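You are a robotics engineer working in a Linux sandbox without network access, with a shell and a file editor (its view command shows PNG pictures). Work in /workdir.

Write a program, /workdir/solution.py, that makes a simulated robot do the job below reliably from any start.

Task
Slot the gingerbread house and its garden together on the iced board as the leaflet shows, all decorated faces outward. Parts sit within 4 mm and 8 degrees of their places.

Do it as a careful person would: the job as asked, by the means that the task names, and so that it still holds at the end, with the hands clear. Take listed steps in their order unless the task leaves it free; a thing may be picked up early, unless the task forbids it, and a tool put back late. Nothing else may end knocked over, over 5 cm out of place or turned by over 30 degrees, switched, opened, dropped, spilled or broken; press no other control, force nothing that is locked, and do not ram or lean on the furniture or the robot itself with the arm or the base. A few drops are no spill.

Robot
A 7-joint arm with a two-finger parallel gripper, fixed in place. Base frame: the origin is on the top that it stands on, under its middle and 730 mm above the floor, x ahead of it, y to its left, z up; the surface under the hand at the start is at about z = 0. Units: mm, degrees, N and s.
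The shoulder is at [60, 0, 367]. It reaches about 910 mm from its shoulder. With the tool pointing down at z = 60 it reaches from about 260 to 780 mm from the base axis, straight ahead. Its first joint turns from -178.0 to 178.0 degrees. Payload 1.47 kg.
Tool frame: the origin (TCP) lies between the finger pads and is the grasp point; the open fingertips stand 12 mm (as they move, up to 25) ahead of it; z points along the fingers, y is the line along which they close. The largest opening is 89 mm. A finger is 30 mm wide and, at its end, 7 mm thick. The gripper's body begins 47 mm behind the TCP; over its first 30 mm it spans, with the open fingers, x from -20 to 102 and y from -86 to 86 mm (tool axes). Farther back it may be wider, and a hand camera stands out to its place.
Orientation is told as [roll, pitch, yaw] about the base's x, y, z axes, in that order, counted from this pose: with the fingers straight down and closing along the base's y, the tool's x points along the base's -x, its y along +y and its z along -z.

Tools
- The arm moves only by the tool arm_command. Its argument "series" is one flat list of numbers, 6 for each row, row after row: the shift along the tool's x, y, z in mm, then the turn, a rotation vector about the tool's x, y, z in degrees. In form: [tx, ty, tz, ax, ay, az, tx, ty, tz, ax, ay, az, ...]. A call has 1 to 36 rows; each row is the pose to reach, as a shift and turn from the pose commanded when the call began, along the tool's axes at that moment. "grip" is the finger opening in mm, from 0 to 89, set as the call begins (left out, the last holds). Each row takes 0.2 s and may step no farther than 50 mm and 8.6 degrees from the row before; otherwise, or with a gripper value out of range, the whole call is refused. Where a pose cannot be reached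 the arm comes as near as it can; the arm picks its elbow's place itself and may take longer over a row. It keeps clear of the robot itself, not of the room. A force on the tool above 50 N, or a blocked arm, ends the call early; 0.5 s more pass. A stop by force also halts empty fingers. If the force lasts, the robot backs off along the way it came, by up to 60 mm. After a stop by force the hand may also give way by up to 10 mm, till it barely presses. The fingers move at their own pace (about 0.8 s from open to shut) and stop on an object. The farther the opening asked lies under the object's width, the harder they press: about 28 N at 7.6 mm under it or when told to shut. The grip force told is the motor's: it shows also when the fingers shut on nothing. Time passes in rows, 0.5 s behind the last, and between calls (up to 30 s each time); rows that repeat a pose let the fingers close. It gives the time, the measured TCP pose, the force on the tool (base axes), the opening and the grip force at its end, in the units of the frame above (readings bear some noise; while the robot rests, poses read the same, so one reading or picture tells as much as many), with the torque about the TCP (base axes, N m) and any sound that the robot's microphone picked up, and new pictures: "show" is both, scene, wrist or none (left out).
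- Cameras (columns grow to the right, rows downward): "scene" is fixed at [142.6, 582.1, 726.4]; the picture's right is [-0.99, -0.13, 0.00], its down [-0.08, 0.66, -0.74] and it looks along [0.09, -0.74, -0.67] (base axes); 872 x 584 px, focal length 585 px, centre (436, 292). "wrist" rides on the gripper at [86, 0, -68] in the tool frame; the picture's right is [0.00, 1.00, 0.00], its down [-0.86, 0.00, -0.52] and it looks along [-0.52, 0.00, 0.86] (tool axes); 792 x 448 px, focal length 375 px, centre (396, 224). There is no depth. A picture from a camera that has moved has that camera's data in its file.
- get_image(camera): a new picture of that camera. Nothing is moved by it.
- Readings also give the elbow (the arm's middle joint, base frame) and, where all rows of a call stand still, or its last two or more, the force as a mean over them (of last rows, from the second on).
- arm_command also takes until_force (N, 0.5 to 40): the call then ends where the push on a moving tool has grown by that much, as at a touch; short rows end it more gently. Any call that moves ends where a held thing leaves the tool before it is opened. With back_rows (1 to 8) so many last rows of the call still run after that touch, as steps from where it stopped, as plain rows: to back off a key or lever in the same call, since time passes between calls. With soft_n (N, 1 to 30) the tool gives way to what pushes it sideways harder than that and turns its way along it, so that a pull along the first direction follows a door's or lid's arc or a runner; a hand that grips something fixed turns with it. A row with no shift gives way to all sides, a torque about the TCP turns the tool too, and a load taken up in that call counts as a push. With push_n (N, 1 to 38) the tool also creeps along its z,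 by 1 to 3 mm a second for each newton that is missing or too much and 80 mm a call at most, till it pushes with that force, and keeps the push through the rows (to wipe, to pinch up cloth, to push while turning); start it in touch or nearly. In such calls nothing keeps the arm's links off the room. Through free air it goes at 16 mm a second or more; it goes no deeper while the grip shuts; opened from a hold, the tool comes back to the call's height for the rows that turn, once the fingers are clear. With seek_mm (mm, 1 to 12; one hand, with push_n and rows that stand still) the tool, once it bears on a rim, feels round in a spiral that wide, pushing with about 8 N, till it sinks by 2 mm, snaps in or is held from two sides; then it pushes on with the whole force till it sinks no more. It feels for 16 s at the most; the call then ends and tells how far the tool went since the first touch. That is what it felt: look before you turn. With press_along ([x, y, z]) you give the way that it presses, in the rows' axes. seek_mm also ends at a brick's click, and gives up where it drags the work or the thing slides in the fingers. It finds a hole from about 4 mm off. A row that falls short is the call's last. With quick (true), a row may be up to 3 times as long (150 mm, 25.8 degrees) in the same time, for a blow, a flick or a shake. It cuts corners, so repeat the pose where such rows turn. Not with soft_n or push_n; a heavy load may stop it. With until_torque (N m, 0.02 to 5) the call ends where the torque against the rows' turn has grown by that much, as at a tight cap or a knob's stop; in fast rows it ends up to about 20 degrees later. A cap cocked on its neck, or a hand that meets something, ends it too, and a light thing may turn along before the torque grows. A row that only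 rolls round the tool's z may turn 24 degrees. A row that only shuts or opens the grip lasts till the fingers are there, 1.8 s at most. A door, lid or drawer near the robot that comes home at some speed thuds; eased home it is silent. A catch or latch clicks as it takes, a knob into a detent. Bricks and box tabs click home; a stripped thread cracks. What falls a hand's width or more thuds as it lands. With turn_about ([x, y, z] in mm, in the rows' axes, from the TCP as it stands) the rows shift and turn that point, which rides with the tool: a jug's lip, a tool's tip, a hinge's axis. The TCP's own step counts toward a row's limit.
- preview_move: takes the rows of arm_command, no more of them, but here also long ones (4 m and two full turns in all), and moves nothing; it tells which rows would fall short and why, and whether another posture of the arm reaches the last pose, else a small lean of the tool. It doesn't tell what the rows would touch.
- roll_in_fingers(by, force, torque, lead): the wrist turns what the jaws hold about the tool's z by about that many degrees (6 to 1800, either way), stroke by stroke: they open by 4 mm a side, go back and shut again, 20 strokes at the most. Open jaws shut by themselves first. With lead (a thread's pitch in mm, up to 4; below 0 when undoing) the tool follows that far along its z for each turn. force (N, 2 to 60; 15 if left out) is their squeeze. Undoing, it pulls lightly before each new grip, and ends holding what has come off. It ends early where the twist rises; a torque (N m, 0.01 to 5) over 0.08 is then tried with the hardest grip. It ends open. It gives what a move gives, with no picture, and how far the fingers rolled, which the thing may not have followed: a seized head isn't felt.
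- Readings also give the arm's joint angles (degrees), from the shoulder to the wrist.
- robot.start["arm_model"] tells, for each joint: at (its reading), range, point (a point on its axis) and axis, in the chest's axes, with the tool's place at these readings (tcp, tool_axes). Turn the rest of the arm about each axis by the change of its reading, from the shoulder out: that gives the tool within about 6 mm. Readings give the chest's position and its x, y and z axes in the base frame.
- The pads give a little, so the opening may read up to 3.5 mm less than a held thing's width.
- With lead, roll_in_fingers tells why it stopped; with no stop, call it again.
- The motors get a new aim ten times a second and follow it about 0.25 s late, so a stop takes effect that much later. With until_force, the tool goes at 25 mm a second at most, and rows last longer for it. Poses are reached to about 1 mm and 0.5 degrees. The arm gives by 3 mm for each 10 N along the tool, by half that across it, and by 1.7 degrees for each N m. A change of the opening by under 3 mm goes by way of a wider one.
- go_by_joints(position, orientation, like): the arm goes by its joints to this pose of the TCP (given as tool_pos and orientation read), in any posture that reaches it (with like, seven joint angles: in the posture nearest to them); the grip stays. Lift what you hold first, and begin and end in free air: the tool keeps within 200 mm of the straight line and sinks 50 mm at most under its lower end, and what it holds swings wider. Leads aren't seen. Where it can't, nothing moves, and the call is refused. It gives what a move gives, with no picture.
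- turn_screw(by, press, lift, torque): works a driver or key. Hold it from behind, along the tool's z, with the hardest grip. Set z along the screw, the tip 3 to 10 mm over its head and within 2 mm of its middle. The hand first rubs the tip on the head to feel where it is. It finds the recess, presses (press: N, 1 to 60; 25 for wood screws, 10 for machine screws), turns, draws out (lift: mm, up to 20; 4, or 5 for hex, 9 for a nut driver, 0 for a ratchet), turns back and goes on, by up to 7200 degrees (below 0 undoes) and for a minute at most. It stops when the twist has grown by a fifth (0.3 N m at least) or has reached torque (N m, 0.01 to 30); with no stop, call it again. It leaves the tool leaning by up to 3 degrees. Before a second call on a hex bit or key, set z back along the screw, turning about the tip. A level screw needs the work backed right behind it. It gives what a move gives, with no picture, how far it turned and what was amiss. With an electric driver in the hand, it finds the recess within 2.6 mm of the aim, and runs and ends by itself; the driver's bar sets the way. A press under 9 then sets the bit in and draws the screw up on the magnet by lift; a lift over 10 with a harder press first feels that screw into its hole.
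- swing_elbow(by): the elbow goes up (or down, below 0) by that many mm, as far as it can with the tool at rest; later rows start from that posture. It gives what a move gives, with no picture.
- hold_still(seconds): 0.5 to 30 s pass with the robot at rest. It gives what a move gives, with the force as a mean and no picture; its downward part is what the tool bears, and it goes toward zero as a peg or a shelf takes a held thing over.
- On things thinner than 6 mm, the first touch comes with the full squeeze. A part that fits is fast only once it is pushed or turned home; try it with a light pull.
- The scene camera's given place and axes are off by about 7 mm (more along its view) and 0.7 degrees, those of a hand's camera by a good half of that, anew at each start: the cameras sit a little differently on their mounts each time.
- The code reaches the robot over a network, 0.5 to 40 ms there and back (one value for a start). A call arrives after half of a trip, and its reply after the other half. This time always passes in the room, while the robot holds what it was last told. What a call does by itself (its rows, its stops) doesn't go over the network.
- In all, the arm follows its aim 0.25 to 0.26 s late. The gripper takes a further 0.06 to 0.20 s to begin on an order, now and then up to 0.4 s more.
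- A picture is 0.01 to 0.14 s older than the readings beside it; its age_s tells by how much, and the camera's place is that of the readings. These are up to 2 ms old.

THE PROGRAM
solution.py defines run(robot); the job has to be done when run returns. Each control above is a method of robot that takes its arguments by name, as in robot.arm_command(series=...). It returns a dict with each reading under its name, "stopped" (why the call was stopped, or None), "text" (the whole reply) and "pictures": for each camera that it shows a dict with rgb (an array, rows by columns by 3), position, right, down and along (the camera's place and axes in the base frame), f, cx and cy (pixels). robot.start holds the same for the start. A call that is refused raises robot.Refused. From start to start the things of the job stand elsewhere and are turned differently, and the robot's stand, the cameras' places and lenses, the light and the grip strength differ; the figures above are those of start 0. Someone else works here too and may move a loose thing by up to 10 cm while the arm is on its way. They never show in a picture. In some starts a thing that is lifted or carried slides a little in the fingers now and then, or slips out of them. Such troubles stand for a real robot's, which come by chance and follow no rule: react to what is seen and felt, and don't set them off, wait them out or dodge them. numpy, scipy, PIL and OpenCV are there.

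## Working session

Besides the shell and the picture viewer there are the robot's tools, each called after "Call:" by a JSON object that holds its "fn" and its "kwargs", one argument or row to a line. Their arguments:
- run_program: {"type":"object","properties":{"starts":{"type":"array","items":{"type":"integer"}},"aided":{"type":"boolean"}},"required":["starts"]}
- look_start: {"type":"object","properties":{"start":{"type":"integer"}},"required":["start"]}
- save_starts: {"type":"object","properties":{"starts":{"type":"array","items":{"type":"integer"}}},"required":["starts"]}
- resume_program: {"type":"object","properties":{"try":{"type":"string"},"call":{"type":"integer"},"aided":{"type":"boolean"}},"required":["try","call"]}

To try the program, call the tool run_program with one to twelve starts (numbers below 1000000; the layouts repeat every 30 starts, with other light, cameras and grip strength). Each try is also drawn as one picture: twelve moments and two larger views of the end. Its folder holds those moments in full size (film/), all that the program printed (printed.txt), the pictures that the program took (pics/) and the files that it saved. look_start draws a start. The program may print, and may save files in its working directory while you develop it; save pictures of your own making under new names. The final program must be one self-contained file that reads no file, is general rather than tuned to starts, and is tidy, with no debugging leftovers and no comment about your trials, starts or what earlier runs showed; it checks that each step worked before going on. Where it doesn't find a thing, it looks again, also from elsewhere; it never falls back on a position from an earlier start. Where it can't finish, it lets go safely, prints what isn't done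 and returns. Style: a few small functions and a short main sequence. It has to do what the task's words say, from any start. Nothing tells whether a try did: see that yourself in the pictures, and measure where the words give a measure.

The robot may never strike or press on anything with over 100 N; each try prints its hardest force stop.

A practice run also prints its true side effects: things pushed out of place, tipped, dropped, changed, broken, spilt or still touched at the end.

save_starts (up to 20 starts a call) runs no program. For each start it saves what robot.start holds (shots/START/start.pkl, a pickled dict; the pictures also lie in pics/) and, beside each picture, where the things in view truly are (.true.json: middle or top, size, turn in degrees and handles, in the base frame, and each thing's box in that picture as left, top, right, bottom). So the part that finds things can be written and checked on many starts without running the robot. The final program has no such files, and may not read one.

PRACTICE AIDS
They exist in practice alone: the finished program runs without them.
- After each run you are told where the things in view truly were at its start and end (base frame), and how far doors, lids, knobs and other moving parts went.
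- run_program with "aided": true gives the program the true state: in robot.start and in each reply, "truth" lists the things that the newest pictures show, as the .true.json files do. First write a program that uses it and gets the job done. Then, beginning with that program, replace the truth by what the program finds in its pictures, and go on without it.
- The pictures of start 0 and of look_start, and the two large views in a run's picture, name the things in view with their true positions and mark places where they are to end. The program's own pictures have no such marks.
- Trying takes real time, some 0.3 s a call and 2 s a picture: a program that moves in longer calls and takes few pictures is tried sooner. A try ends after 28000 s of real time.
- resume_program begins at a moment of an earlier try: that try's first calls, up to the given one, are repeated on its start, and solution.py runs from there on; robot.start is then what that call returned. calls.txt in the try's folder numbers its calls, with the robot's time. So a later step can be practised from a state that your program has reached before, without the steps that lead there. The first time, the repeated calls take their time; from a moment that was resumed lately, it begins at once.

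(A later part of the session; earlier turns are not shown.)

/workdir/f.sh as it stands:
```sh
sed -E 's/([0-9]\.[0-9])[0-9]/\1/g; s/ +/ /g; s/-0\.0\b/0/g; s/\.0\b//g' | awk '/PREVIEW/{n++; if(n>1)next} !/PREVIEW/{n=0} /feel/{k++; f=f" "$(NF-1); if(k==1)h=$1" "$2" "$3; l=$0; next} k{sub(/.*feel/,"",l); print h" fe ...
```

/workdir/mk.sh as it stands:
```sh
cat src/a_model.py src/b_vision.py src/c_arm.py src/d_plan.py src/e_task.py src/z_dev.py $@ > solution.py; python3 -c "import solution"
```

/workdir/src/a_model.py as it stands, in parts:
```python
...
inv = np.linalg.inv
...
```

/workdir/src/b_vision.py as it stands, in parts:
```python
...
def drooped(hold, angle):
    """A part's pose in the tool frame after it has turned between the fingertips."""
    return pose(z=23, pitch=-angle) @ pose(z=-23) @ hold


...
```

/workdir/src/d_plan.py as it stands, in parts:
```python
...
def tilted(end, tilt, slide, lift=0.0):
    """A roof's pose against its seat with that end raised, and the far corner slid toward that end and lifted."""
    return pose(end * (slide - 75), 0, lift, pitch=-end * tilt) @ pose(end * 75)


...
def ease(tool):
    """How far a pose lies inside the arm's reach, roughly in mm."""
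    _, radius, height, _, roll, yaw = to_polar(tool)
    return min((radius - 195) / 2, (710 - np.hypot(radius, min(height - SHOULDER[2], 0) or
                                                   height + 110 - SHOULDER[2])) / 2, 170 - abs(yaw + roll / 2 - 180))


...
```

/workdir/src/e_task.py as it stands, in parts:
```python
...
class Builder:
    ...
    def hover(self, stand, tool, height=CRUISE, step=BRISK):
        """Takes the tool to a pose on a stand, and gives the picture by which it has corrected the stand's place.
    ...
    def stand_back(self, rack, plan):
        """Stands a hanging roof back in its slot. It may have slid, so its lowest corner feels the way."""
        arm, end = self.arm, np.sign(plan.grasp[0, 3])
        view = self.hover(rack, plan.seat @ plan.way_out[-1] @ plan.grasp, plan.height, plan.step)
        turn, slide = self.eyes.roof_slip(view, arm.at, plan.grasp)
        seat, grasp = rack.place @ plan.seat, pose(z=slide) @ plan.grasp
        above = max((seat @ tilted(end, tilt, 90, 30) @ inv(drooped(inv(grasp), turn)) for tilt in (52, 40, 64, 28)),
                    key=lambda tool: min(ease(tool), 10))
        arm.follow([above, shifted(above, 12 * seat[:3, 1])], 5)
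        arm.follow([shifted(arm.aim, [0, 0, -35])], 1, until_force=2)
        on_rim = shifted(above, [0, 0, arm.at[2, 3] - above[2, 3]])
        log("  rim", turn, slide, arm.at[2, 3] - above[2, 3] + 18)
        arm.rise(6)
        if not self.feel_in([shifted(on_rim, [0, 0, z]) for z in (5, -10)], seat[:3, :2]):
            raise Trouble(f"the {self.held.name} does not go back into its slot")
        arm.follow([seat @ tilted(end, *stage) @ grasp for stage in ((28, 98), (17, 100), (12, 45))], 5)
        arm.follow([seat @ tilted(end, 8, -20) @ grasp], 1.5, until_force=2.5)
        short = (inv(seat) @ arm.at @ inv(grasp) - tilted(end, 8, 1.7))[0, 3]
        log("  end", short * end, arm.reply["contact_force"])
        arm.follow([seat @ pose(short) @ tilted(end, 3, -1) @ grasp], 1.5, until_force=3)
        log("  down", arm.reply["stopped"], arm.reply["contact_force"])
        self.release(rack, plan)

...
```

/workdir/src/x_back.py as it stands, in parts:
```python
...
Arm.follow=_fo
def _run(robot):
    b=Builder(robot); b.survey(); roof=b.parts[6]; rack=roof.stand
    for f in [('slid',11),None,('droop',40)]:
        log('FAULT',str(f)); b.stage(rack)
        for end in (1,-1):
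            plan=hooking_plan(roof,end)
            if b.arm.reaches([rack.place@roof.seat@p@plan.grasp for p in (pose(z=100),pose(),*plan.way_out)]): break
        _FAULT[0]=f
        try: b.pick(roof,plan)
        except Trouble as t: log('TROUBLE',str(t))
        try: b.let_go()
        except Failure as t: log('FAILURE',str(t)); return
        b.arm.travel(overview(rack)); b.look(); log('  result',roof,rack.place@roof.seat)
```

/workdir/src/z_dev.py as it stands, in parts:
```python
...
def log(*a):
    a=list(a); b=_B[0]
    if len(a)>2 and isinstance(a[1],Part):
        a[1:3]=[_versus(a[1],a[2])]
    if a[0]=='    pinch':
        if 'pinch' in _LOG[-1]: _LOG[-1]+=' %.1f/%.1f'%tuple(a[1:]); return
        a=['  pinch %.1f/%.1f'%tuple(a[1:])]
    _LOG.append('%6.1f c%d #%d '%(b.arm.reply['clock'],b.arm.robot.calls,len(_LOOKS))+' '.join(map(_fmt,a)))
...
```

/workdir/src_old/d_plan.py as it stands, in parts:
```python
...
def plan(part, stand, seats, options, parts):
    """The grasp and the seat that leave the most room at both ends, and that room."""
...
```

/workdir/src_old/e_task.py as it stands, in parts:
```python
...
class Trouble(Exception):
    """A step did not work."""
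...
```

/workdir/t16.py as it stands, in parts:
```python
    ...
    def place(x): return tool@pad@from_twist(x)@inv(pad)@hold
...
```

```bash
cd /workdir && python3 - <<'E'
s=open('src/e_task.py').read()
s=s.replace('''        above = max((seat @ tilted(end, tilt, 90, 30) @ inv(drooped(inv(grasp), turn)) for tilt in (52, 40, 64, 28)),
                    key=lambda tool: min(ease(tool), 10))
''','''        self.hold = drooped(inv(grasp), turn)
        above = max((seat @ tilted(end, tilt + turn / 2, 90, 30) @ inv(self.hold) for tilt in (52, 44, 36, 62)),
                    key=lambda tool: min(ease(tool), 10))
''')
open('src/e_task.py','w').write(s)
s=open('src/x_back.py').read()
s=s[:s.index('def _run(robot)')]+'''
STOP_AT=8
_pick=Builder.pick; _insert=Builder.insert; _DONE=set()
def _p(b,part,plan):
    if plan.hooked and part.name=='right roof' and 1 not in _DONE: _DONE.add(1); _FAULT[0]=('slid',[5,11,8,3][int(b.board.place[0,3]*100)%4]); log('FAULT',str(_FAULT[0]))
    _pick(b,part,plan)
def _ins(b,stand,plan):
    if plan.hooked and b.held.name=='left roof' and 2 not in _DONE:
        _DONE.add(2); b.hover(stand,plan.seat@plan.way_in[0]@inv(b.hold),plan.height,plan.step); log('FAULT back'); raise Trouble('test')
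    _insert(b,stand,plan)
Builder.pick=_p; Builder.insert=_ins
'''
open('src/x_back2.py','w').write(s)
E
sh mk.sh src/x_back2.py
```

```text
(no output)
```

Call:
{"fn": "run_program", "kwargs": {
  "starts": [1,12,17,24,26,28]
}}

```text
start 1: the program ran to its end; ended at 767 s after 639 calls; force stops 0; side effects: none; picture: runs/053_start1/film.png
truly, at the start (base frame, mm): iced board middle [278.0, 28.0, 10.0], turned -88.0 degrees; ridge biscuit middle [276.0, -286.0, 36.0], turned -87.0 degrees; door gable middle [291.0, 312.0, 63.0], turned -92.0 degrees; chimney biscuit middle [137.0, -380.0, 36.0], turned -87.0 degrees; gingerbread man middle [175.0, -207.0, 44.0], turned -87.0 degrees; snowman biscuit middle [180.0, -292.0, 45.0], turned -87.0 degrees; wall biscuit middle [135.0, 317.0, 43.0], turned -92.0 degrees; roof biscuit middle [213.0, 314.0, 56.0], turned -92.0 degrees; forked tree biscuit middle [185.0, -377.0, 47.0], turned -87.0 degrees; pointed tree biscuit middle [223.0, -204.0, 51.0], turned -87.0 degrees; fence biscuit middle [127.0, -210.0, 30.0], turned -87.0 degrees; wall biscuit middle [174.0, 316.0, 43.0], turned -92.0 degrees; roof biscuit middle [252.0, 313.0, 56.0], turned -92.0 degrees; forked tree biscuit middle [233.0, -374.0, 47.0], turned -87.0 degrees; pointed tree biscuit middle [228.0, -289.0, 51.0], turned -87.0 degrees; fence biscuit middle [132.0, -295.0, 30.0], turned -87.0 degrees
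truly, at the end (base frame, mm): iced board middle [278.0, 28.0, 10.0], turned -88.0 degrees; ridge biscuit middle [309.0, 29.0, 137.0], turned 2.0 degrees; door gable middle [263.0, 27.0, 76.0], turned -88.0 degrees; window gable middle [353.0, 31.0, 76.0], turned 92.0 degrees; chimney biscuit middle [137.0, -380.0, 36.0], turned -87.0 degrees; gingerbread man middle [175.0, -207.0, 44.0], turned -87.0 degrees; snowman biscuit middle [180.0, -292.0, 45.0], turned -87.0 degrees; wall biscuit middle [307.0, 74.0, 44.0], turned -178.0 degrees; roof biscuit middle [212.0, 312.0, 56.0], turned -93.0 degrees; forked tree biscuit middle [185.0, -377.0, 47.0], turned -87.0 degrees; pointed tree biscuit middle [223.0, -204.0, 51.0], turned -87.0 degrees; fence biscuit middle [127.0, -210.0, 30.0], turned -87.0 degrees; wall biscuit middle [310.0, -16.0, 44.0], turned 2.0 degrees; roof biscuit middle [252.0, 338.0, 63.0], turned -92.0 degrees; forked tree biscuit middle [233.0, -374.0, 47.0], turned -87.0 degrees; pointed tree biscuit middle [228.0, -289.0, 51.0], turned -87.0 degrees
Trying again: the right roof has slid in the fingers
Trying again: the fingers get no hold of the right roof
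Not finished: the fingers get no hold of the right roof.
Not done: the right roof
Not done: the left roof
Not done: the chimney
Not done: the left forked tree
Not done: the right forked tree
Not done: the left pointed tree
Not done: the right pointed tree
Not done: the left fence
Not done: the right fence
Not done: the gingerbread man
Not done: the snowman
cpu 11 clock 766.7 last:  761.6 c634 #44   pinch 8.0/0.0 6.6/0.1

start 12: the program ran to its end; ended at 1210 s after 864 calls; force stops 0; side effects: none; picture: runs/053_start12/film.png
truly, at the start (base frame, mm): iced board middle [267.0, 221.0, 10.0], turned -89.0 degrees; ridge biscuit middle [342.0, -138.0, 36.0], turned -110.0 degrees; door gable middle [235.0, 546.0, 63.0], turned -88.0 degrees; window gable middle [274.0, 548.0, 63.0], turned -88.0 degrees; chimney biscuit middle [177.0, -168.0, 36.0], turned -110.0 degrees; gingerbread man middle [281.0, -25.0, 44.0], turned -110.0 degrees; snowman biscuit middle [252.0, -105.0, 45.0], turned -110.0 degrees; wall biscuit middle [79.0, 541.0, 43.0], turned -88.0 degrees; roof biscuit middle [157.0, 543.0, 56.0], turned -88.0 degrees; forked tree biscuit middle [223.0, -185.0, 47.0], turned -110.0 degrees; pointed tree biscuit middle [326.0, -41.0, 51.0], turned -110.0 degrees; fence biscuit middle [236.0, -9.0, 30.0], turned -110.0 degrees; wall biscuit middle [118.0, 542.0, 43.0], turned -88.0 degrees; roof biscuit middle [196.0, 545.0, 56.0], turned -88.0 degrees; forked tree biscuit middle [268.0, -201.0, 47.0], turned -110.0 degrees; pointed tree biscuit middle [297.0, -121.0, 51.0], turned -110.0 degrees
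truly, at the end (base frame, mm): iced board middle [279.0, 221.0, 10.0], turned -85.0 degrees; ridge biscuit middle [309.0, 223.0, 137.0], turned 5.0 degrees; door gable middle [264.0, 220.0, 76.0], turned -85.0 degrees; window gable middle [354.0, 227.0, 76.0], turned 95.0 degrees; chimney biscuit middle [309.0, 223.0, 165.0], turned -85.0 degrees; gingerbread man middle [281.0, -25.0, 44.0], turned -110.0 degrees; snowman biscuit middle [252.0, -105.0, 45.0], turned -110.0 degrees; roof biscuit middle [305.0, 267.0, 100.0], turned -175.0 degrees; forked tree biscuit middle [223.0, -185.0, 47.0], turned -110.0 degrees; pointed tree biscuit middle [326.0, -41.0, 51.0], turned -110.0 degrees; fence biscuit middle [236.0, -8.0, 30.0], turned -110.0 degrees; wall biscuit middle [313.0, 179.0, 44.0], turned 5.0 degrees; roof biscuit middle [313.0, 179.0, 100.0], turned 5.0 degrees; forked tree biscuit middle [268.0, -201.0, 47.0], turned -110.0 degrees; pointed tree biscuit middle [297.0, -121.0, 51.0], turned -110.0 degrees; fence biscuit middle [206.0, -88.0, 30.0], turned -110.0 degrees
Trying again: the right roof has slid in the fingers
Trying again: test
cpu 14 clock 1210.1 last: 1210.1 c862 #100 room 0.00 -115.00

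start 17: the program ran to its end; ended at 1483 s after 1189 calls; force stops 0; side effects: none; picture: runs/053_start17/film.png
truly, at the start (base frame, mm): iced board middle [405.0, 73.0, 10.0], turned -139.0 degrees; ridge biscuit middle [287.0, -291.0, 36.0], turned -119.0 degrees; door gable middle [689.0, 231.0, 63.0], turned -135.0 degrees; window gable middle [717.0, 203.0, 63.0], turned -135.0 degrees; chimney biscuit middle [120.0, -295.0, 36.0], turned -119.0 degrees; gingerbread man middle [245.0, -170.0, 44.0], turned -119.0 degrees; snowman biscuit middle [203.0, -244.0, 45.0], turned -119.0 degrees; wall biscuit middle [579.0, 342.0, 43.0], turned -135.0 degrees; roof biscuit middle [634.0, 286.0, 56.0], turned -135.0 degrees; forked tree biscuit middle [162.0, -318.0, 47.0], turned -119.0 degrees; pointed tree biscuit middle [287.0, -194.0, 51.0], turned -119.0 degrees; fence biscuit middle [203.0, -146.0, 30.0], turned -119.0 degrees; wall biscuit middle [607.0, 314.0, 43.0], turned -135.0 degrees; roof biscuit middle [662.0, 259.0, 56.0], turned -135.0 degrees; forked tree biscuit middle [203.0, -342.0, 47.0], turned -119.0 degrees; pointed tree biscuit middle [245.0, -268.0, 51.0], turned -119.0 degrees
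truly, at the end (base frame, mm): iced board middle [405.0, 73.0, 10.0], turned -139.0 degrees; ridge biscuit middle [425.0, 50.0, 137.0], turned -49.0 degrees; door gable middle [396.0, 84.0, 76.0], turned -139.0 degrees; window gable middle [455.0, 16.0, 76.0], turned 40.0 degrees; chimney biscuit middle [425.0, 51.0, 165.0], turned -139.0 degrees; gingerbread man middle [245.0, -170.0, 44.0], turned -119.0 degrees; snowman biscuit middle [203.0, -244.0, 45.0], turned -119.0 degrees; wall biscuit middle [459.0, 80.0, 44.0], turned 131.0 degrees; roof biscuit middle [459.0, 79.0, 100.0], turned 130.0 degrees; forked tree biscuit middle [162.0, -318.0, 47.0], turned -119.0 degrees; pointed tree biscuit middle [287.0, -194.0, 51.0], turned -119.0 degrees; fence biscuit middle [203.0, -146.0, 30.0], turned -119.0 degrees; wall biscuit middle [391.0, 21.0, 44.0], turned -49.0 degrees; roof biscuit middle [391.0, 22.0, 100.0], turned -50.0 degrees; forked tree biscuit middle [203.0, -342.0, 47.0], turned -119.0 degrees; pointed tree biscuit middle [245.0, -268.0, 51.0], turned -119.0 degrees
Trying again: the right roof has slid in the fingers
Trying again: test
cpu 13 clock 1483.5 last: 1483.5 c1188 #100 room -61.35 115.00

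start 24: the program ran to its end; ended at 1613 s after 1265 calls; force stops 0; side effects: none; picture: runs/053_start24/film.png
truly, at the start (base frame, mm): iced board middle [266.0, 342.0, 10.0], turned -86.0 degrees; ridge biscuit middle [404.0, -7.0, 36.0], turned -86.0 degrees; door gable middle [271.0, 638.0, 63.0], turned -83.0 degrees; window gable middle [309.0, 643.0, 63.0], turned -83.0 degrees; chimney biscuit middle [267.0, -103.0, 36.0], turned -86.0 degrees; gingerbread man middle [302.0, 70.0, 44.0], turned -86.0 degrees; snowman biscuit middle [309.0, -15.0, 45.0], turned -86.0 degrees; wall biscuit middle [116.0, 621.0, 43.0], turned -83.0 degrees; roof biscuit middle [193.0, 630.0, 56.0], turned -83.0 degrees; forked tree biscuit middle [315.0, -99.0, 47.0], turned -86.0 degrees; pointed tree biscuit middle [350.0, 74.0, 51.0], turned -86.0 degrees; fence biscuit middle [254.0, 66.0, 30.0], turned -86.0 degrees; wall biscuit middle [154.0, 625.0, 43.0], turned -83.0 degrees; roof biscuit middle [232.0, 634.0, 56.0], turned -83.0 degrees; forked tree biscuit middle [363.0, -96.0, 47.0], turned -86.0 degrees; pointed tree biscuit middle [357.0, -11.0, 51.0], turned -86.0 degrees
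truly, at the end (base frame, mm): iced board middle [273.0, 342.0, 10.0], turned -83.0 degrees; ridge biscuit middle [303.0, 345.0, 137.0], turned 6.0 degrees; door gable middle [258.0, 340.0, 76.0], turned -83.0 degrees; window gable middle [347.0, 350.0, 76.0], turned 97.0 degrees; chimney biscuit middle [303.0, 345.0, 165.0], turned -83.0 degrees; gingerbread man middle [302.0, 70.0, 44.0], turned -86.0 degrees; snowman biscuit middle [309.0, -15.0, 45.0], turned -86.0 degrees; roof biscuit middle [297.0, 389.0, 100.0], turned -174.0 degrees; forked tree biscuit middle [315.0, -99.0, 47.0], turned -86.0 degrees; pointed tree biscuit middle [350.0, 74.0, 51.0], turned -86.0 degrees; fence biscuit middle [254.0, 66.0, 30.0], turned -86.0 degrees; wall biscuit middle [307.0, 301.0, 44.0], turned 6.0 degrees; roof biscuit middle [307.0, 301.0, 100.0], turned 6.0 degrees; forked tree biscuit middle [363.0, -96.0, 47.0], turned -86.0 degrees; pointed tree biscuit middle [357.0, -11.0, 51.0], turned -86.0 degrees; fence biscuit middle [261.0, -18.0, 30.0], turned -86.0 degrees
Trying again: the right roof has slid in the fingers
Trying again: test
cpu 14 clock 1613.1 last: 1613.1 c1264 #101 room 0.52 115.00

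start 26: the program ran to its end; ended at 1154 s after 851 calls; force stops 0; side effects: none; picture: runs/053_start26/film.png
truly, at the start (base frame, mm): iced board middle [291.0, -261.0, 10.0], turned -86.0 degrees; ridge biscuit middle [285.0, -595.0, 36.0], turned -74.0 degrees; door gable middle [387.0, 64.0, 63.0], turned -86.0 degrees; window gable middle [425.0, 67.0, 63.0], turned -86.0 degrees; chimney biscuit middle [170.0, -716.0, 36.0], turned -74.0 degrees; gingerbread man middle [170.0, -540.0, 44.0], turned -74.0 degrees; snowman biscuit middle [193.0, -621.0, 45.0], turned -74.0 degrees; wall biscuit middle [231.0, 53.0, 43.0], turned -86.0 degrees; roof biscuit middle [309.0, 59.0, 56.0], turned -86.0 degrees; forked tree biscuit middle [216.0, -703.0, 47.0], turned -74.0 degrees; pointed tree biscuit middle [216.0, -527.0, 51.0], turned -74.0 degrees; fence biscuit middle [123.0, -553.0, 30.0], turned -74.0 degrees; wall biscuit middle [270.0, 56.0, 43.0], turned -86.0 degrees; roof biscuit middle [348.0, 61.0, 56.0], turned -86.0 degrees; forked tree biscuit middle [262.0, -690.0, 47.0], turned -74.0 degrees; pointed tree biscuit middle [239.0, -608.0, 51.0], turned -74.0 degrees
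truly, at the end (base frame, mm): iced board middle [291.0, -261.0, 10.0], turned -86.0 degrees; ridge biscuit middle [322.0, -261.0, 137.0], turned 4.0 degrees; door gable middle [276.0, -263.0, 76.0], turned -86.0 degrees; window gable middle [366.0, -258.0, 76.0], turned 94.0 degrees; chimney biscuit middle [322.0, -260.0, 165.0], turned -86.0 degrees; gingerbread man middle [170.0, -540.0, 44.0], turned -74.0 degrees; snowman biscuit middle [193.0, -621.0, 45.0], turned -74.0 degrees; wall biscuit middle [318.0, -215.0, 44.0], turned -176.0 degrees; roof biscuit middle [318.0, -216.0, 100.0], turned -176.0 degrees; forked tree biscuit middle [216.0, -703.0, 47.0], turned -74.0 degrees; pointed tree biscuit middle [216.0, -527.0, 51.0], turned -74.0 degrees; fence biscuit middle [124.0, -553.0, 30.0], turned -74.0 degrees; roof biscuit middle [325.0, -305.0, 100.0], turned 4.0 degrees; forked tree biscuit middle [262.0, -690.0, 47.0], turned -74.0 degrees; pointed tree biscuit middle [239.0, -608.0, 51.0], turned -74.0 degrees; fence biscuit middle [147.0, -634.0, 30.0], turned -74.0 degrees
Trying again: the right roof has slid in the fingers
Trying again: test
cpu 13 clock 1154.3 last: 1154.3 c850 #99 room 0.00 115.00

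start 28: the program ran to its end; ended at 2184 s after 1799 calls; force stops 0; side effects: none; picture: runs/053_start28/film.png
truly, at the start (base frame, mm): iced board middle [309.0, -15.0, 10.0], turned -89.0 degrees; ridge biscuit middle [372.0, -336.0, 36.0], turned -59.0 degrees; door gable middle [246.0, 284.0, 63.0], turned -98.0 degrees; window gable middle [285.0, 279.0, 63.0], turned -98.0 degrees; chimney biscuit middle [294.0, -483.0, 36.0], turned -59.0 degrees; gingerbread man middle [246.0, -313.0, 44.0], turned -59.0 degrees; snowman biscuit middle [290.0, -386.0, 45.0], turned -59.0 degrees; wall biscuit middle [92.0, 306.0, 43.0], turned -98.0 degrees; roof biscuit middle [169.0, 295.0, 56.0], turned -98.0 degrees; forked tree biscuit middle [335.0, -458.0, 47.0], turned -59.0 degrees; pointed tree biscuit middle [287.0, -288.0, 51.0], turned -59.0 degrees; fence biscuit middle [205.0, -338.0, 30.0], turned -59.0 degrees; wall biscuit middle [131.0, 300.0, 43.0], turned -98.0 degrees; roof biscuit middle [208.0, 290.0, 56.0], turned -98.0 degrees; forked tree biscuit middle [376.0, -433.0, 47.0], turned -59.0 degrees; pointed tree biscuit middle [331.0, -361.0, 51.0], turned -59.0 degrees
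truly, at the end (base frame, mm): iced board middle [309.0, -15.0, 10.0], turned -89.0 degrees; ridge biscuit middle [339.0, -13.0, 137.0], turned 1.0 degrees; door gable middle [294.0, -14.0, 76.0], turned -89.0 degrees; gingerbread man middle [246.0, -313.0, 44.0], turned -59.0 degrees; wall biscuit middle [338.0, 31.0, 44.0], turned -179.0 degrees; roof biscuit middle [169.0, 297.0, 56.0], turned -97.0 degrees; pointed tree biscuit middle [287.0, -288.0, 51.0], turned -59.0 degrees; fence biscuit middle [205.0, -338.0, 30.0], turned -59.0 degrees; wall biscuit middle [340.0, -59.0, 44.0], turned 1.0 degrees; roof biscuit middle [262.0, 310.0, 22.0], turned -99.0 degrees; pointed tree biscuit middle [331.0, -361.0, 51.0], turned -59.0 degrees; white pillar middle [228.0, 458.0, 60.0], turned -89.0 degrees; white pillar middle [172.0, 457.0, 60.0], turned -90.0 degrees; white pillar middle [228.0, 517.0, 60.0], turned -90.0 degrees; small cake tier middle [235.0, 660.0, 77.0], turned -90.0 degrees; pillar holder middle [200.0, 487.0, 25.0], turned -90.0 degrees
Trying again: the left wall does not go in
Trying again: the right roof does not go in
Not finished: the right roof has had to be set down.
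Not done: the right roof
Not done: the left roof
Not done: the chimney
Not done: the left forked tree
Not done: the right forked tree
Not done: the left pointed tree
Not done: the right pointed tree
Not done: the left fence
Not done: the right fence
Not done: the gingerbread man
Not done: the snowman
cpu 16 clock 2184.1 last: 2178.9 c1796 #89   HEARD heard: thud
```

```bash
cd /workdir && for s in 1 12 17 24 26 28; do echo == $s; sed -n '/FAULT/,$p' runs/053_start$s/log.txt | grep -vE 'pinch|high|sight| leg |there|shift|grasp|survey| down | held |plan 0|PREVIEW|droop' | sh f.sh 100 | awk '{$1="";$2="";$3=""; printf "%s;", $0} END{print ""}' | tr -s ' ' | cut -c1-1500; done
```

```text
== 1
 FAULT ('slid', 8); slip -20 22; rim -22 22 2.2; feel x1: 22 last [-0.4 -0.5] 22 23; end -22 [0.1 0.3 -0.4]; placed - True;
== 12
 FAULT ('slid', 11); slip -18 28; rim -18 28 1; feel x1: 21 last [0.2 0.5] 21 23; end 1 [-0.2 0.6 0]; placed - True; slip -2 2; slip 2 2; hook True 4.2 4.3; feel x2: 17 28 last [0.3 0.2] 28 30; placed - True; feel x1: 21 last [0.4 0.3] 21 24; placed - True; slip 2 -2; FAULT back; rim 4 -2 -0.2; feel x1: 21 last [0.6 -0.4] 21 23; end -0.3 [-0.1 0.2 -0.2]; placed - True; slip 2 -2; slip -2 2; hook True 4.2 5.1; feel x2: 7 28 last [1.4 0.1] 28 31; placed - True; feel x1: 51 last [0.4 0.7] 51 53; placed - False; placed - True; room 18.9 115; feel x5: 10 8 10 8 19 last [0.5 1.1] 19 20; pushed 25.9 [-8.2 -0.7 2] 51.8 4.2; find again board 0.9 [-0.5 2.8 -0.7]; room 0 -115;
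== 17
 FAULT ('slid', 11); slip -16 28; rim -16 28 1.5; feel x1: 22 last [-0.1 0.9] 22 23; end 2.1 [-1.1 -0.9 0.2]; placed - True; slip 0 0; slip 2 2; hook True 5.1 5.3; feel x1: 29 last [0.5 -0.7] 29 31; placed - False; placed - False; placed - True; feel x1: 20 last [0.4 -0.9] 20 24; placed - True; slip 2 -4; FAULT back; rim 6 -4 1.9; feel x1: 22 last [0.6 -0.7] 22 23; end 1.3 [0 -0.5 -1.4]; placed - True; slip 0 0; slip 4 0; hook True 3.6 3.4; feel x1: 29 last [0.1 0.6] 29 31; placed - True; feel x1: 51 last [0.1 0] 51 53; placed - True; room -61.3 115;
== 24
 FAULT ('slid', 8); slip -10 26; rim -12 28 3.7; feel x1: 22 last [-0.3 -0.1] 22 23; end -4.5 [-0.3 0 -0.3]; placed - True; slip 4 -2; slip 6 2; hook True 4.4 4.4; feel x1: 28 last [-0.2 -0.6] 28 31; placed - True; feel x1: 22 last [0.4 -0.9] 22 24; placed - True; slip 0 4; FAULT back; rim 8 -2 -3.3; feel x1: 22 last [0.5 0.5] 22 23; end -2.5 [-0.1 0.4 0.2]; placed - True; slip 10 -8; slip -4 8; hook True 5.7 5.9; feel x2: 17 29 last [0.4 -0.1] 29 31; placed - True; feel x1: 52 last [0.2 0.7] 52 53; placed - True; room 11.4 115; feel x3: 9 8 18 last [-1.1 0.5] 18 20; pushed 18.4 [-8.4 -1.6 2.5] 52.5 4.7; find again board 0.9 [-1 2.5 -1.5]; room 0.5 115;
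== 26
 FAULT ('slid', 8); slip -16 24; rim -16 24 0.8; feel x1: 22 last [-0.8 0] 22 23; end -1.6 [-0.3 0.5 -0.2]; placed - True; slip 0 2; slip 0 4; hook True 4.6 4.1; feel x5: 10 8 12 8 29 last [1.4 0.1] 29 31; placed - True; feel x1: 21 last [-0.6 0.4] 21 24; placed - True; slip 2 0; FAULT back; rim 6 0 -1; feel x1: 22 last [1 1.2] 22 23; end -2 [-0.4 0.8 0]; placed - True; slip 2 0; slip 2 0; hook True 4.5 4.1; feel x1: 28 last [0.5 0.7] 28 31; placed - True; feel x1: 51 last [0 0.7] 51 53; placed - False; placed - True; room 0 115;
== 28
 FAULT ('slid', 5); slip -8 14; slip -6 14; hook False 4.1 6; slip 0 12; hook False 4 6.9; slip 2 12; hook False 4 5.3; slip 4 12; hook False 4.5 6; slip 4 12; hook False 4.1 6.7; slip 6 12; hook False 4.1 6.1; HEARD heard: thud;
```

```bash
cd /workdir; sed -n '1,/right wall plan/p' runs/053_start28/log.txt | sh f.sh 210; echo ...; tail -22 runs/053_start28/log.txt | sh f.sh 200; echo; sed -n '/FAULT/,$p' runs/053_start1/log.txt | sh f.sh 160
```

```text
 13.4 c10 #3 REFUSED go_by_joints it found no way there; nothing moved
 51.7 c40 #9 survey [2.1 0.1 3 0.6 0.2 -0.1] [0.8 0.7 0.9]
 59.9 c46 #9 left wall plan 0 lean [0 0]
 64.7 c51 #10 high large rack True 0.9
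 66.5 c53 #11 sight large rack 0.9 [0.4 0.1 0]
 66.5 c53 #11 there -
 72.4 c57 #11 pinch 8/0 9.8/2 8/3.4
 76.9 c62 #11 grasp [0.5 1 1.3 0.1 0.1 0] 3.4
 85.8 c69 #12 high board True 1
 87.8 c71 #13 sight board 0.9 [0.1 -0.4 0.1]
 87.8 c71 #13 held - 3.6
93.9 c74 #13 feel x25: 9 6 8 8 8 7 7 8 10 9 5 11 9 6 10 10 12 10 10 12 11 11 11 5 12 last [-2.4 1] 12 23
 185.7 c151 #14 sight board 0.9 [-0.1 0.2 0]
 185.7 c151 #14 held - 3.1
192.3 c154 #14 feel x25: 11 12 12 11 12 12 12 12 12 12 12 12 12 11 12 11 11 11 10 10 11 10 9 10 9 last [2.3 -1] 9 23
 279.5 c231 #15 sight board 0.8 [-0.1 -0.1 0]
 279.5 c231 #15 held - 3.5
285.4 c234 #15 feel x25: 9 9 9 9 9 8 9 8 9 8 8 8 9 8 7 8 6 7 7 7 7 6 7 6 6 last [-0.6 0.3] 6 23
 371.2 c311 #16 sight board 0.9 [0 1 0]
 371.2 c311 #16 held - 3.5
378 c314 #16 feel x25: 12 12 12 11 9 9 7 7 3 1 3 3 4 2 2 17 13 12 9 7 10 14 12 12 7 last [2.8 1.6] 7 23
 462.5 c391 #17 sight board 0.9 [-0.2 -0.7 0]
 462.5 c391 #17 held - 3.7
468.5 c394 #17 feel x25: 7 8 7 7 2 8 8 9 9 8 9 9 9 9 9 7 7 7 7 8 7 6 6 6 5 last [-0.1 -1.7] 5 23
 560.1 c475 #18 high large rack True 0.9
 562.3 c477 #19 sight large rack 0.8 [0.2 0.2 0]
 562.3 c477 #19 held - 3.6
568.4 c480 #19 feel x25: 8 8 8 8 9 8 8 8 9 9 9 9 9 9 9 9 9 10 9 9 10 9 10 10 9 last [1.3 -2] 9 24
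 656.4 c557 #20 sight large rack 0.9 [0 -0.2 0]
 656.4 c557 #20 held - 3.3
662.4 c560 #20 feel x25: 9 10 9 10 10 11 10 10 11 11 11 11 11 11 11 11 11 11 11 11 12 11 11 11 11 last [0.5 1.5] 11 24
 750.7 c637 #21 sight large rack 0.9 [-0.2 0 0]
 750.7 c637 #21 held - 4.2
756.9 c640 #21 feel x25: 10 11 11 11 11 11 11 11 12 12 12 12 13 13 13 12 12 12 13 13 12 13 13 14 13 last [2.6 0] 13 24
 846.4 c717 #22 sight large rack 0.9 [-0.1 -0.1 0]
 846.4 c717 #22 held - 3.4
853.5 c720 #22 feel x7: 15 15 15 17 16 16 23 last [2.5 -0.7] 23 24
 879.8 c742 #23 placed - True
 884.3 c748 #23 left wall plan 0 lean [0 0]
 889.5 c753 #24 high large rack True 0.9
 891.4 c755 #25 sight large rack 0.8 [0.2 -0.1 0]
 891.4 c755 #25 there -
 896.6 c758 #25 pinch 9.4/0.1 7.9/0.6 8.4/0.1 7.9/3 8.1/1.1 8.2/0.1 8.1/0.1 7.9/2.1 8/2.3 8.2/1.3 7.9/0.2 7.9/0.2 7.9/1.7 7.9/2.5 8/2.2 8/0.7 8.1/0.1 8.3/0.2 8.1/3.3
 933.9 c796 #25 grasp [0 -0.6 0.3 0 -0.1 0] 3.3
 942.9 c803 #26 high board True 1
 945 c805 #27 sight board 1 [0 0.1 0]
 945 c805 #27 held - 3.4
950.5 c808 #27 feel x25: 7 5 6 6 6 10 7 7 6 8 8 8 6 8 7 9 9 8 9 7 7 10 5 9 9 last [-0.2 1.6] 9 23
1039 c885 #28 sight board 1 [0.2 -0.3 0]
1039 c885 #28 held - 3.3
1045.4 c888 #28 feel x25: 10 11 10 11 8 8 9 11 12 8 11 12 12 13 14 14 13 14 13 13 13 12 13 12 12 last [-1.6 0.4] 12 23
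1136.1 c965 #29 sight board 1 [-0.1 0 0]
1136.1 c965 #29 held - 3.1
1142.6 c968 #29 feel x25: 11 12 12 12 12 11 12 11 12 12 12 12 12 13 12 11 6 12 11 6 11 11 6 6 2 last [-0.3 -1.7] 2 23
1229.8 c1045 #30 sight board 0.9 [0 0.7 0]
1229.8 c1045 #30 held - 3.5
1236.5 c1048 #30 feel x7: 12 13 13 12 12 12 18 last [-1 0.6] 18 23
1262.2 c1070 #31 placed - True
1264.7 c1074 #31 right wall plan 0 lean [-10 0]
...
2113.3 c1752 #78 sight board 0.9 [0.2 0.1 0]
2113.3 c1752 #78 held - 3.8
2113.3 c1753 #78 slip 4 12
2113.3 c1753 #78 droop - -6.2
2121.6 c1759 #78 hook False 4.1 6.7
2129.5 c1762 #79 sight board 0.8 [-0.2 0.1 0]
2129.5 c1762 #79 held - 4.1
2129.5 c1763 #79 slip 6 12
2129.5 c1763 #79 droop - -7.1
2137.8 c1769 #79 hook False 4.1 6.1
2152.2 c1774 #80 leg [6 533 560 -29 -60 340] -0.6 4.3
2154.5 c1776 #81 leg [6 330 671 -29 0 330] -1.9 4.1
2156.5 c1778 #82 leg [14 330 671 -29 0 294] -2.2 4.3
2158.7 c1780 #83 leg [23 330 671 -29 0 248] -2.1 3.8
2160.8 c1782 #84 leg [31 330 671 -29 0 201] -2.2 3.9
2163.5 c1784 #85 leg [40 330 671 -29 0 155] -1.6 4
2165.9 c1786 #86 leg [48 330 671 -29 0 109] -1.6 4
2168.2 c1788 #87 leg [57 330 671 -29 0 63] -2.4 4.1
2170.1 c1790 #88 leg [65 330 671 -29 0 30] -2 4.5
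2172.6 c1792 #89 high large rack False 0
2172.6 c1793 #89 STOP stopped in row 14: the held thing left the tool; the commanded pose is now the m [-0.1 0.6 -1.4]
2178.9 c1796 #89 HEARD heard: thud

 417.5 c335 #34 FAULT ('slid', 8)
 423.6 c340 #35 high large rack True 0.9
 425.5 c342 #36 sight large rack 0.9 [1.2 -0.3 0]
 425.5 c342 #36 there -
 431.1 c345 #36 pinch 8.9/0 7.8/0.3 8.1/0 8.5/0 8.2/1.9 8.2/0.4 8/0 7.9/1.7 8/0.6 8.2/0.1 8.6/0 8.3/1.8 7.9/0.1 8/2.4 8.1/0.2 7.9/0 7.9/3.1 7.7/0.7 8/2 8.1/0 7.
 531.2 c447 #36 grasp [-0.4 -0.9 -0.4 0 -0.1 0] 4.7
 532.7 c448 #37 shift -
 536.3 c451 #37 pinch 9.4/0 9.2/0.2 8.5/0 8.1/1.4 8.2/0.6 8/2.3 8.1/0 8.1/2 8.1/2.5 8.1/2 8/0.2 7.7/0.1 8/2.9 8/0.5 8/2.8 8.2/0.4 8/0.1 7.9/3.3 8.1/2.6 8.1/1.9 
 647.8 c556 #38 slip -20 22
 661.2 c561 #39 rim -22 22 2.2
667.9 c564 #39 feel x1: 22 last [-0.4 -0.5] 22 23
 683.9 c567 #39 end -22 [0.1 0.3 -0.4]
 686.4 c568 #39 down None [-0.6 0.4 -0.9]
 690.6 c572 #40 placed - True
 697.4 c579 #40 right roof plan 0 lean [33 0]
 703.5 c584 #41 high large rack True 0.9
 705.4 c586 #42 sight large rack 0.8 [2.3 -0.2 -0.4]
 705.4 c586 #42 there -
 710.7 c589 #42 pinch 9/0 7.7/0.1 7.6/0.2 7.5/0.1 7.5/0.1 7.6/0 7.6/0.1 7.1/0.2 8.7/0.1 7.1/0.1 6.9/0.1 7.8/0.1 6.9/0.1 6.6/0
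 748.7 c624 #42 right roof plan 0 lean [33 0]
 754.5 c629 #43 high large rack True 0.9
 756.6 c631 #44 sight large rack 0.8 [0 -0.4 0]
 756.6 c631 #44 there -
 761.6 c634 #44 pinch 8/0 6.6/0.1
```

```bash
cd /workdir && ls && wc -l src/*.py && cat mk.sh mkfinal.sh && cat src/c_arm.py
```

```text
__pycache__
cases.pkl
dev.py
f.sh
final.py
g1.py
g2.py
g3.py
g4.py
g5.py
head0.py
head1.py
kin.py
lay.py
lay2.py
lg.sh
lib0.py
mk.sh
mkfinal.sh
pics
rd.py
res.py
runs
sheet.py
shots
solution.py
solution_048.py
solution_049.py
src
src_028
src_032
src_036
src_038
src_040
src_045
src_048
src_049
src_old
start0
t1.py
t10.py
t11.py
t12.py
t13.py
t14.py
t15.py
t16.py
t17.py
t18.py
t19.py
t2.py
t20.py
t21.py
t22.py
t23.py
t24.py
t25.py
t26.py
t3.py
t4.py
t40.py
t41.py
t42.py
t43.py
t44.py
t45.py
t46.py
t47.py
t5.py
t50.py
t51.py
t52.py
t53.py
t54.py
t6.py
t60.py
t61.py
t62.py
t63.py
t64.py
t65.py
t66.py
t7.py
t70.py
t71.py
t72.py
t73.py
t74.py
t75.py
t76.py
t8.py
t9.py
v
v1.py
v2.py
   172 src/a_model.py
   269 src/b_vision.py
   218 src/c_arm.py
    32 src/collect.py
   126 src/d_plan.py
   387 src/e_task.py
    29 src/x_back.py
    27 src/x_back2.py
    50 src/x_cap.py
    13 src/x_drag.py
    35 src/x_droop.py
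    27 src/x_fault.py
    32 src/x_firm.py
    31 src/x_firm2.py
    23 src/x_grip.py
    11 src/x_photo.py
    23 src/x_pinch.py
    20 src/x_plate.py
    20 src/x_prec.py
    23 src/x_prev.py
    32 src/x_prev2.py
    33 src/x_prev3.py
     1 src/x_resume.py
    15 src/x_soft.py
    37 src/x_tip.py
    84 src/z_dev.py
  1770 total
cat src/a_model.py src/b_vision.py src/c_arm.py src/d_plan.py src/e_task.py src/z_dev.py $@ > solution.py; python3 -c "import solution"
cat src/a_model.py src/b_vision.py src/c_arm.py src/d_plan.py src/e_task.py | grep -vE '^\s*log\(' > ${1:-final.py}
python3 -m py_compile ${1:-final.py}; grep -n 'log(' ${1:-final.py} | grep -v np.log; wc -l ${1:-final.py}


# ---------------------------------------------------------------- the arm

SHOULDER = np.array([60.0, 0.0, 367.0])
FINGERS_DOWN = pose(pitch=180)
WRIST, FINGERTIP = 247.0, 25.0     # behind and ahead of the TCP
RING = 330.0                       # the wrist's radius while the arm swings or the hand turns
CRUISE = 310.0                     # the TCP's height while it does
SLACK = 7.0                        # by how much the open fingers are wider than a part
BRISK = 45.0                       # mm a row


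class Failure(Exception):
    """The job cannot be finished."""


class Trouble(Failure):
    """A step did not work, and may be tried again."""


def tool_pose(reply):
    return pose(*reply["tool_pos"], *reply["orientation"]) @ FINGERS_DOWN


def to_polar(tool):
    """The wrist's azimuth, radius and height, and the tool's lean, roll and yaw against that azimuth."""
    wrist = apply(tool, [0, 0, -WRIST]) - SHOULDER * [1, 1, 0]
    lean, roll, yaw = Rotation.from_matrix((tool @ FINGERS_DOWN)[:3, :3]).as_euler("yxz", degrees=True)
    yaw = (yaw - heading(wrist) + roll / 2) % 360 - roll / 2    # it wraps round where the last joint ends
    return np.array([heading(wrist), norm(wrist[:2]), wrist[2], lean, roll, yaw])


def from_polar(azimuth, radius, height, lean=0.0, roll=0.0, yaw=180.0):
    """At yaw 180 the camera is on the outside, and the last joint in the middle of its range."""
    return (pose(*SHOULDER[:2], yaw=azimuth) @ pose(radius, 0, height, roll=roll, yaw=yaw)
            @ pose(pitch=lean) @ FINGERS_DOWN @ pose(z=WRIST))


def raised(tool, height):
    """The pose lifted till the TCP is at that height, or as far as the arm reaches."""
    _, radius, wrist_height, _, roll, _ = to_polar(tool)
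    ceiling = SHOULDER[2] + np.sqrt(max(630 ** 2 - (radius - 76 + abs(roll)) ** 2, 80 ** 2))
    return shifted(tool, [0, 0, max(0, min(height - tool[2, 3], ceiling - wrist_height))])


def line(start, end, step=BRISK):
    """Poses along the straight way from start (left out) to end."""
    twist = to_twist(inv(start) @ end)
    count = int(max(1, np.ceil(norm(twist[:3]) / step), np.ceil(norm(twist[3:]) / 8)))
    return [start @ from_twist(twist * (i + 1) / count) for i in range(count)]


def spaced(path, step):
    """The poses, with as many between them as that step needs."""
    return path[:1] + [p for a, b in zip(path, path[1:]) for p in line(a, b, step)]


def series(start, path):
    """The poses as the robot takes them; a turn that passes half a circle goes on counting."""
    rows = [np.zeros(6)]
    for twist in (to_twist(inv(start) @ p) for p in path):
        other_way = twist * np.repeat([1, 1 - 360 / max(norm(twist[3:]), 1e-9)], 3)
        rows.append(min(twist, other_way, key=lambda row: norm(row - rows[-1])))
    return np.ravel(rows[1:]).tolist()


def arc(start, end):
    """Poses from one polar form (left out) to another."""
    def spread(count):
        return [from_polar(*form) for form in np.linspace(start, end, count)]

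    rough = spread(11)
    count = 10 * max(max(norm(t[:3]) / 42, norm(t[3:]) / 7.5)
                     for t in (to_twist(inv(a) @ b) for a, b in zip(rough, rough[1:])))
    return spread(int(count) + 2)[1:]


def stops(start, target, height):
    """The way at that height from above start to above target, in polar form; a long one goes by the ring.

    It spares a hanging roof: the tool keeps its lean all round the ring, and changes it only while it is rolled.
    """
    first, last = to_polar(raised(start, height)), to_polar(raised(target, height))
    if abs(first[4]) > 45 > abs(last[4]):
        return stops(target, start, height)[::-1]
    forms, turn = [first], abs(last[5] - first[5])
    if abs(last[0] - first[0]) > 30 or turn > 40:
        on_ring = to_polar(raised(from_polar(0, RING, first[2], first[3]), height))
        for azimuth, yaw in np.linspace(first[::5], last[::5], 2 + int(turn * abs(first[3]) / 1500)):
            forms.append(np.r_[azimuth, on_ring[1:5], np.clip(yaw, 30, 330)])
    if abs(last[4]) > 45 > abs(first[4]):
        forms.append(np.r_[last[:3], first[3], last[4:]])
    return [*forms, last]


class Arm:
    """Keeps the pose that the arm is at, and the one it was told: each move misses by a little, and anew."""

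    def __init__(self, robot):
        self.robot = robot
        self.note(robot.start)
        self.aim = self.at
        self.missed = []    # poses that it has failed to get to, with nothing in the way

    def note(self, reply):
        self.reply, self.at = reply, tool_pose(reply)
        if "heard: crash" in reply["text"]:
            self.aim = self.at
            raise Failure("something has broken")
        return reply

    def arrived(self, target):
        error = to_twist(inv(target) @ self.at)
        there = not self.reply["stopped"] and norm(error) < 8
        self.aim = target @ from_twist(0.2 * error) if there else self.at
        if not there and "blocked" in (self.reply["stopped"] or "blocked"):
            self.missed.append(target)
        return there

    def follow(self, path, step=BRISK, **options):
        """Runs along the poses; tells whether it got to the last one without a stop."""
        path = spaced([self.aim, *path], step)[1:]
        for first in range(0, len(path), 36):
            rows = path[first:first + 36]
            self.note(self.robot.arm_command(series=series(self.aim, rows), **options))
            if not self.arrived(rows[-1]):
                return False
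        return True

    def nearest(self, path):
        """The index of the pose that is nearest to the tool."""
        return int(np.argmin([apart(self.at, p) for p in path]))

    def rise(self, height, step=BRISK):
        return self.follow([shifted(self.aim, [0, 0, height])], step)

    def swing_to(self, form):
        """By the joints to a polar form, with the elbow on top."""
        target, last_joint = from_polar(*form), np.clip(180 - form[5] - form[4] / 2, -170, 170)
        angles = Rotation.from_matrix((target @ FINGERS_DOWN)[:3, :3]).as_euler("xyz", degrees=True)
        try:
            self.note(self.robot.go_by_joints(position=target[:3, 3].tolist(), orientation=angles.tolist(),
                                              like=[form[0], 0, 0, 120, 0, 60, last_joint]))
        except self.robot.Refused:
            return self.follow(arc(to_polar(self.aim), np.array(form)))
        return self.arrived(target)

    def travel(self, target, height=CRUISE, step=BRISK):
        """Up to that height, around the base and down to the target; tells whether it got there."""
        first, *forms, last = stops(self.aim, target, height)
        if norm(from_polar(*first) - self.aim) > 5:
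            self.follow([from_polar(*first)], step)
        if not all(self.swing_to(form) for form in forms):
            return False
        above = self.follow(arc(to_polar(self.aim), last), step) if step < BRISK else self.swing_to(last)
        return above and (norm(target - self.aim) < 1 or self.follow([target], step))

    def reaches(self, path, height=CRUISE):
        """Asks the robot whether it could travel to the first of the poses and run along the others."""
        if any(apart(p, missed) < 12 for p in path for missed in self.missed):
            return False
        forms = stops(self.aim, path[0], height)
        legs = [arc(a, b) for a, b in zip(forms, forms[1:])]
        stride = int(np.ceil(sum(map(len, legs)) / (36 - len(legs) - len(path))))
        way = [p for leg in legs for p in leg[::-stride][::-1]] + path
        try:
            return "would fall short" not in self.robot.preview_move(series=series(self.aim, way))["text"]
        except self.robot.Refused:
            return False

    def grip(self, opening):
        return self.note(self.robot.arm_command(series=[0.0] * 6, grip=opening))

    def straddle(self, target, opening):
        """Lowers the open fingers over a standing part; tells whether they got to the target."""
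        self.follow([shifted(target, [0, 0, 70])])
        if not self.follow([target], 5, until_force=3.5):
            # The part may lean in its slot: wider fingers get round its top and stand it up.
            round_top = shifted(target, [0, 0, max(self.at[2, 3] - target[2, 3] - 8, 0)])
            self.rise(8)
            self.grip(opening + 18)
            self.follow([round_top], 5, until_force=3.5)
            self.grip(opening)
            if not self.follow([target], 5, until_force=3.5):
                return False
        return norm(self.at - target) < 1.8 or self.follow([target])

    def squeeze(self, readings=2):
        """The grip force, as the mean of so many readings."""
        more = [self.robot.arm_command(series=[0.0] * 6) for _ in range(readings - 1)]
        return np.mean([reply["grip_force"] for reply in (self.reply, *more)])

    def pinch(self, width, force):
        """Closes on a biscuit with about that force; tells whether one is held.

        The fingers land anywhere within a millimetre of the opening asked, and asking for a millimetre
        under the width may bring a squeeze that breaks it. So it takes many gentle goes, and asks for
        more only of a gripper that has proved too weak.
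        """
        free = width + 1.5
        for attempt in range(100):
            gentle = max(free - 0.7, width - min(0.53 + 0.012 * attempt, 0.75))
            reply = self.grip(gentle if attempt < 50 else gentle - 1.25)
            free = min(free, reply["grip_width"])
            enough = force * (1 - max(attempt % 50 - 15, 0) / 400)
            log("    pinch", reply["grip_width"], reply["grip_force"])
            if free < width - 1.1 and reply["grip_force"] < 1:
                return False
            if enough < reply["grip_force"] < 10 and self.squeeze() > enough:
                return True
            self.grip(width + 4 + 0.37 * attempt % 2)
        return False

    def look(self):
        self.note(self.robot.arm_command(series=[0.0] * 6, show="wrist"))
        fingers = [(finger(side, self.reply["grip_width"]), self.at, -np.inf) for side in (-1, 1)]
        return View(self.reply["pictures"]["wrist"], fingers)
```

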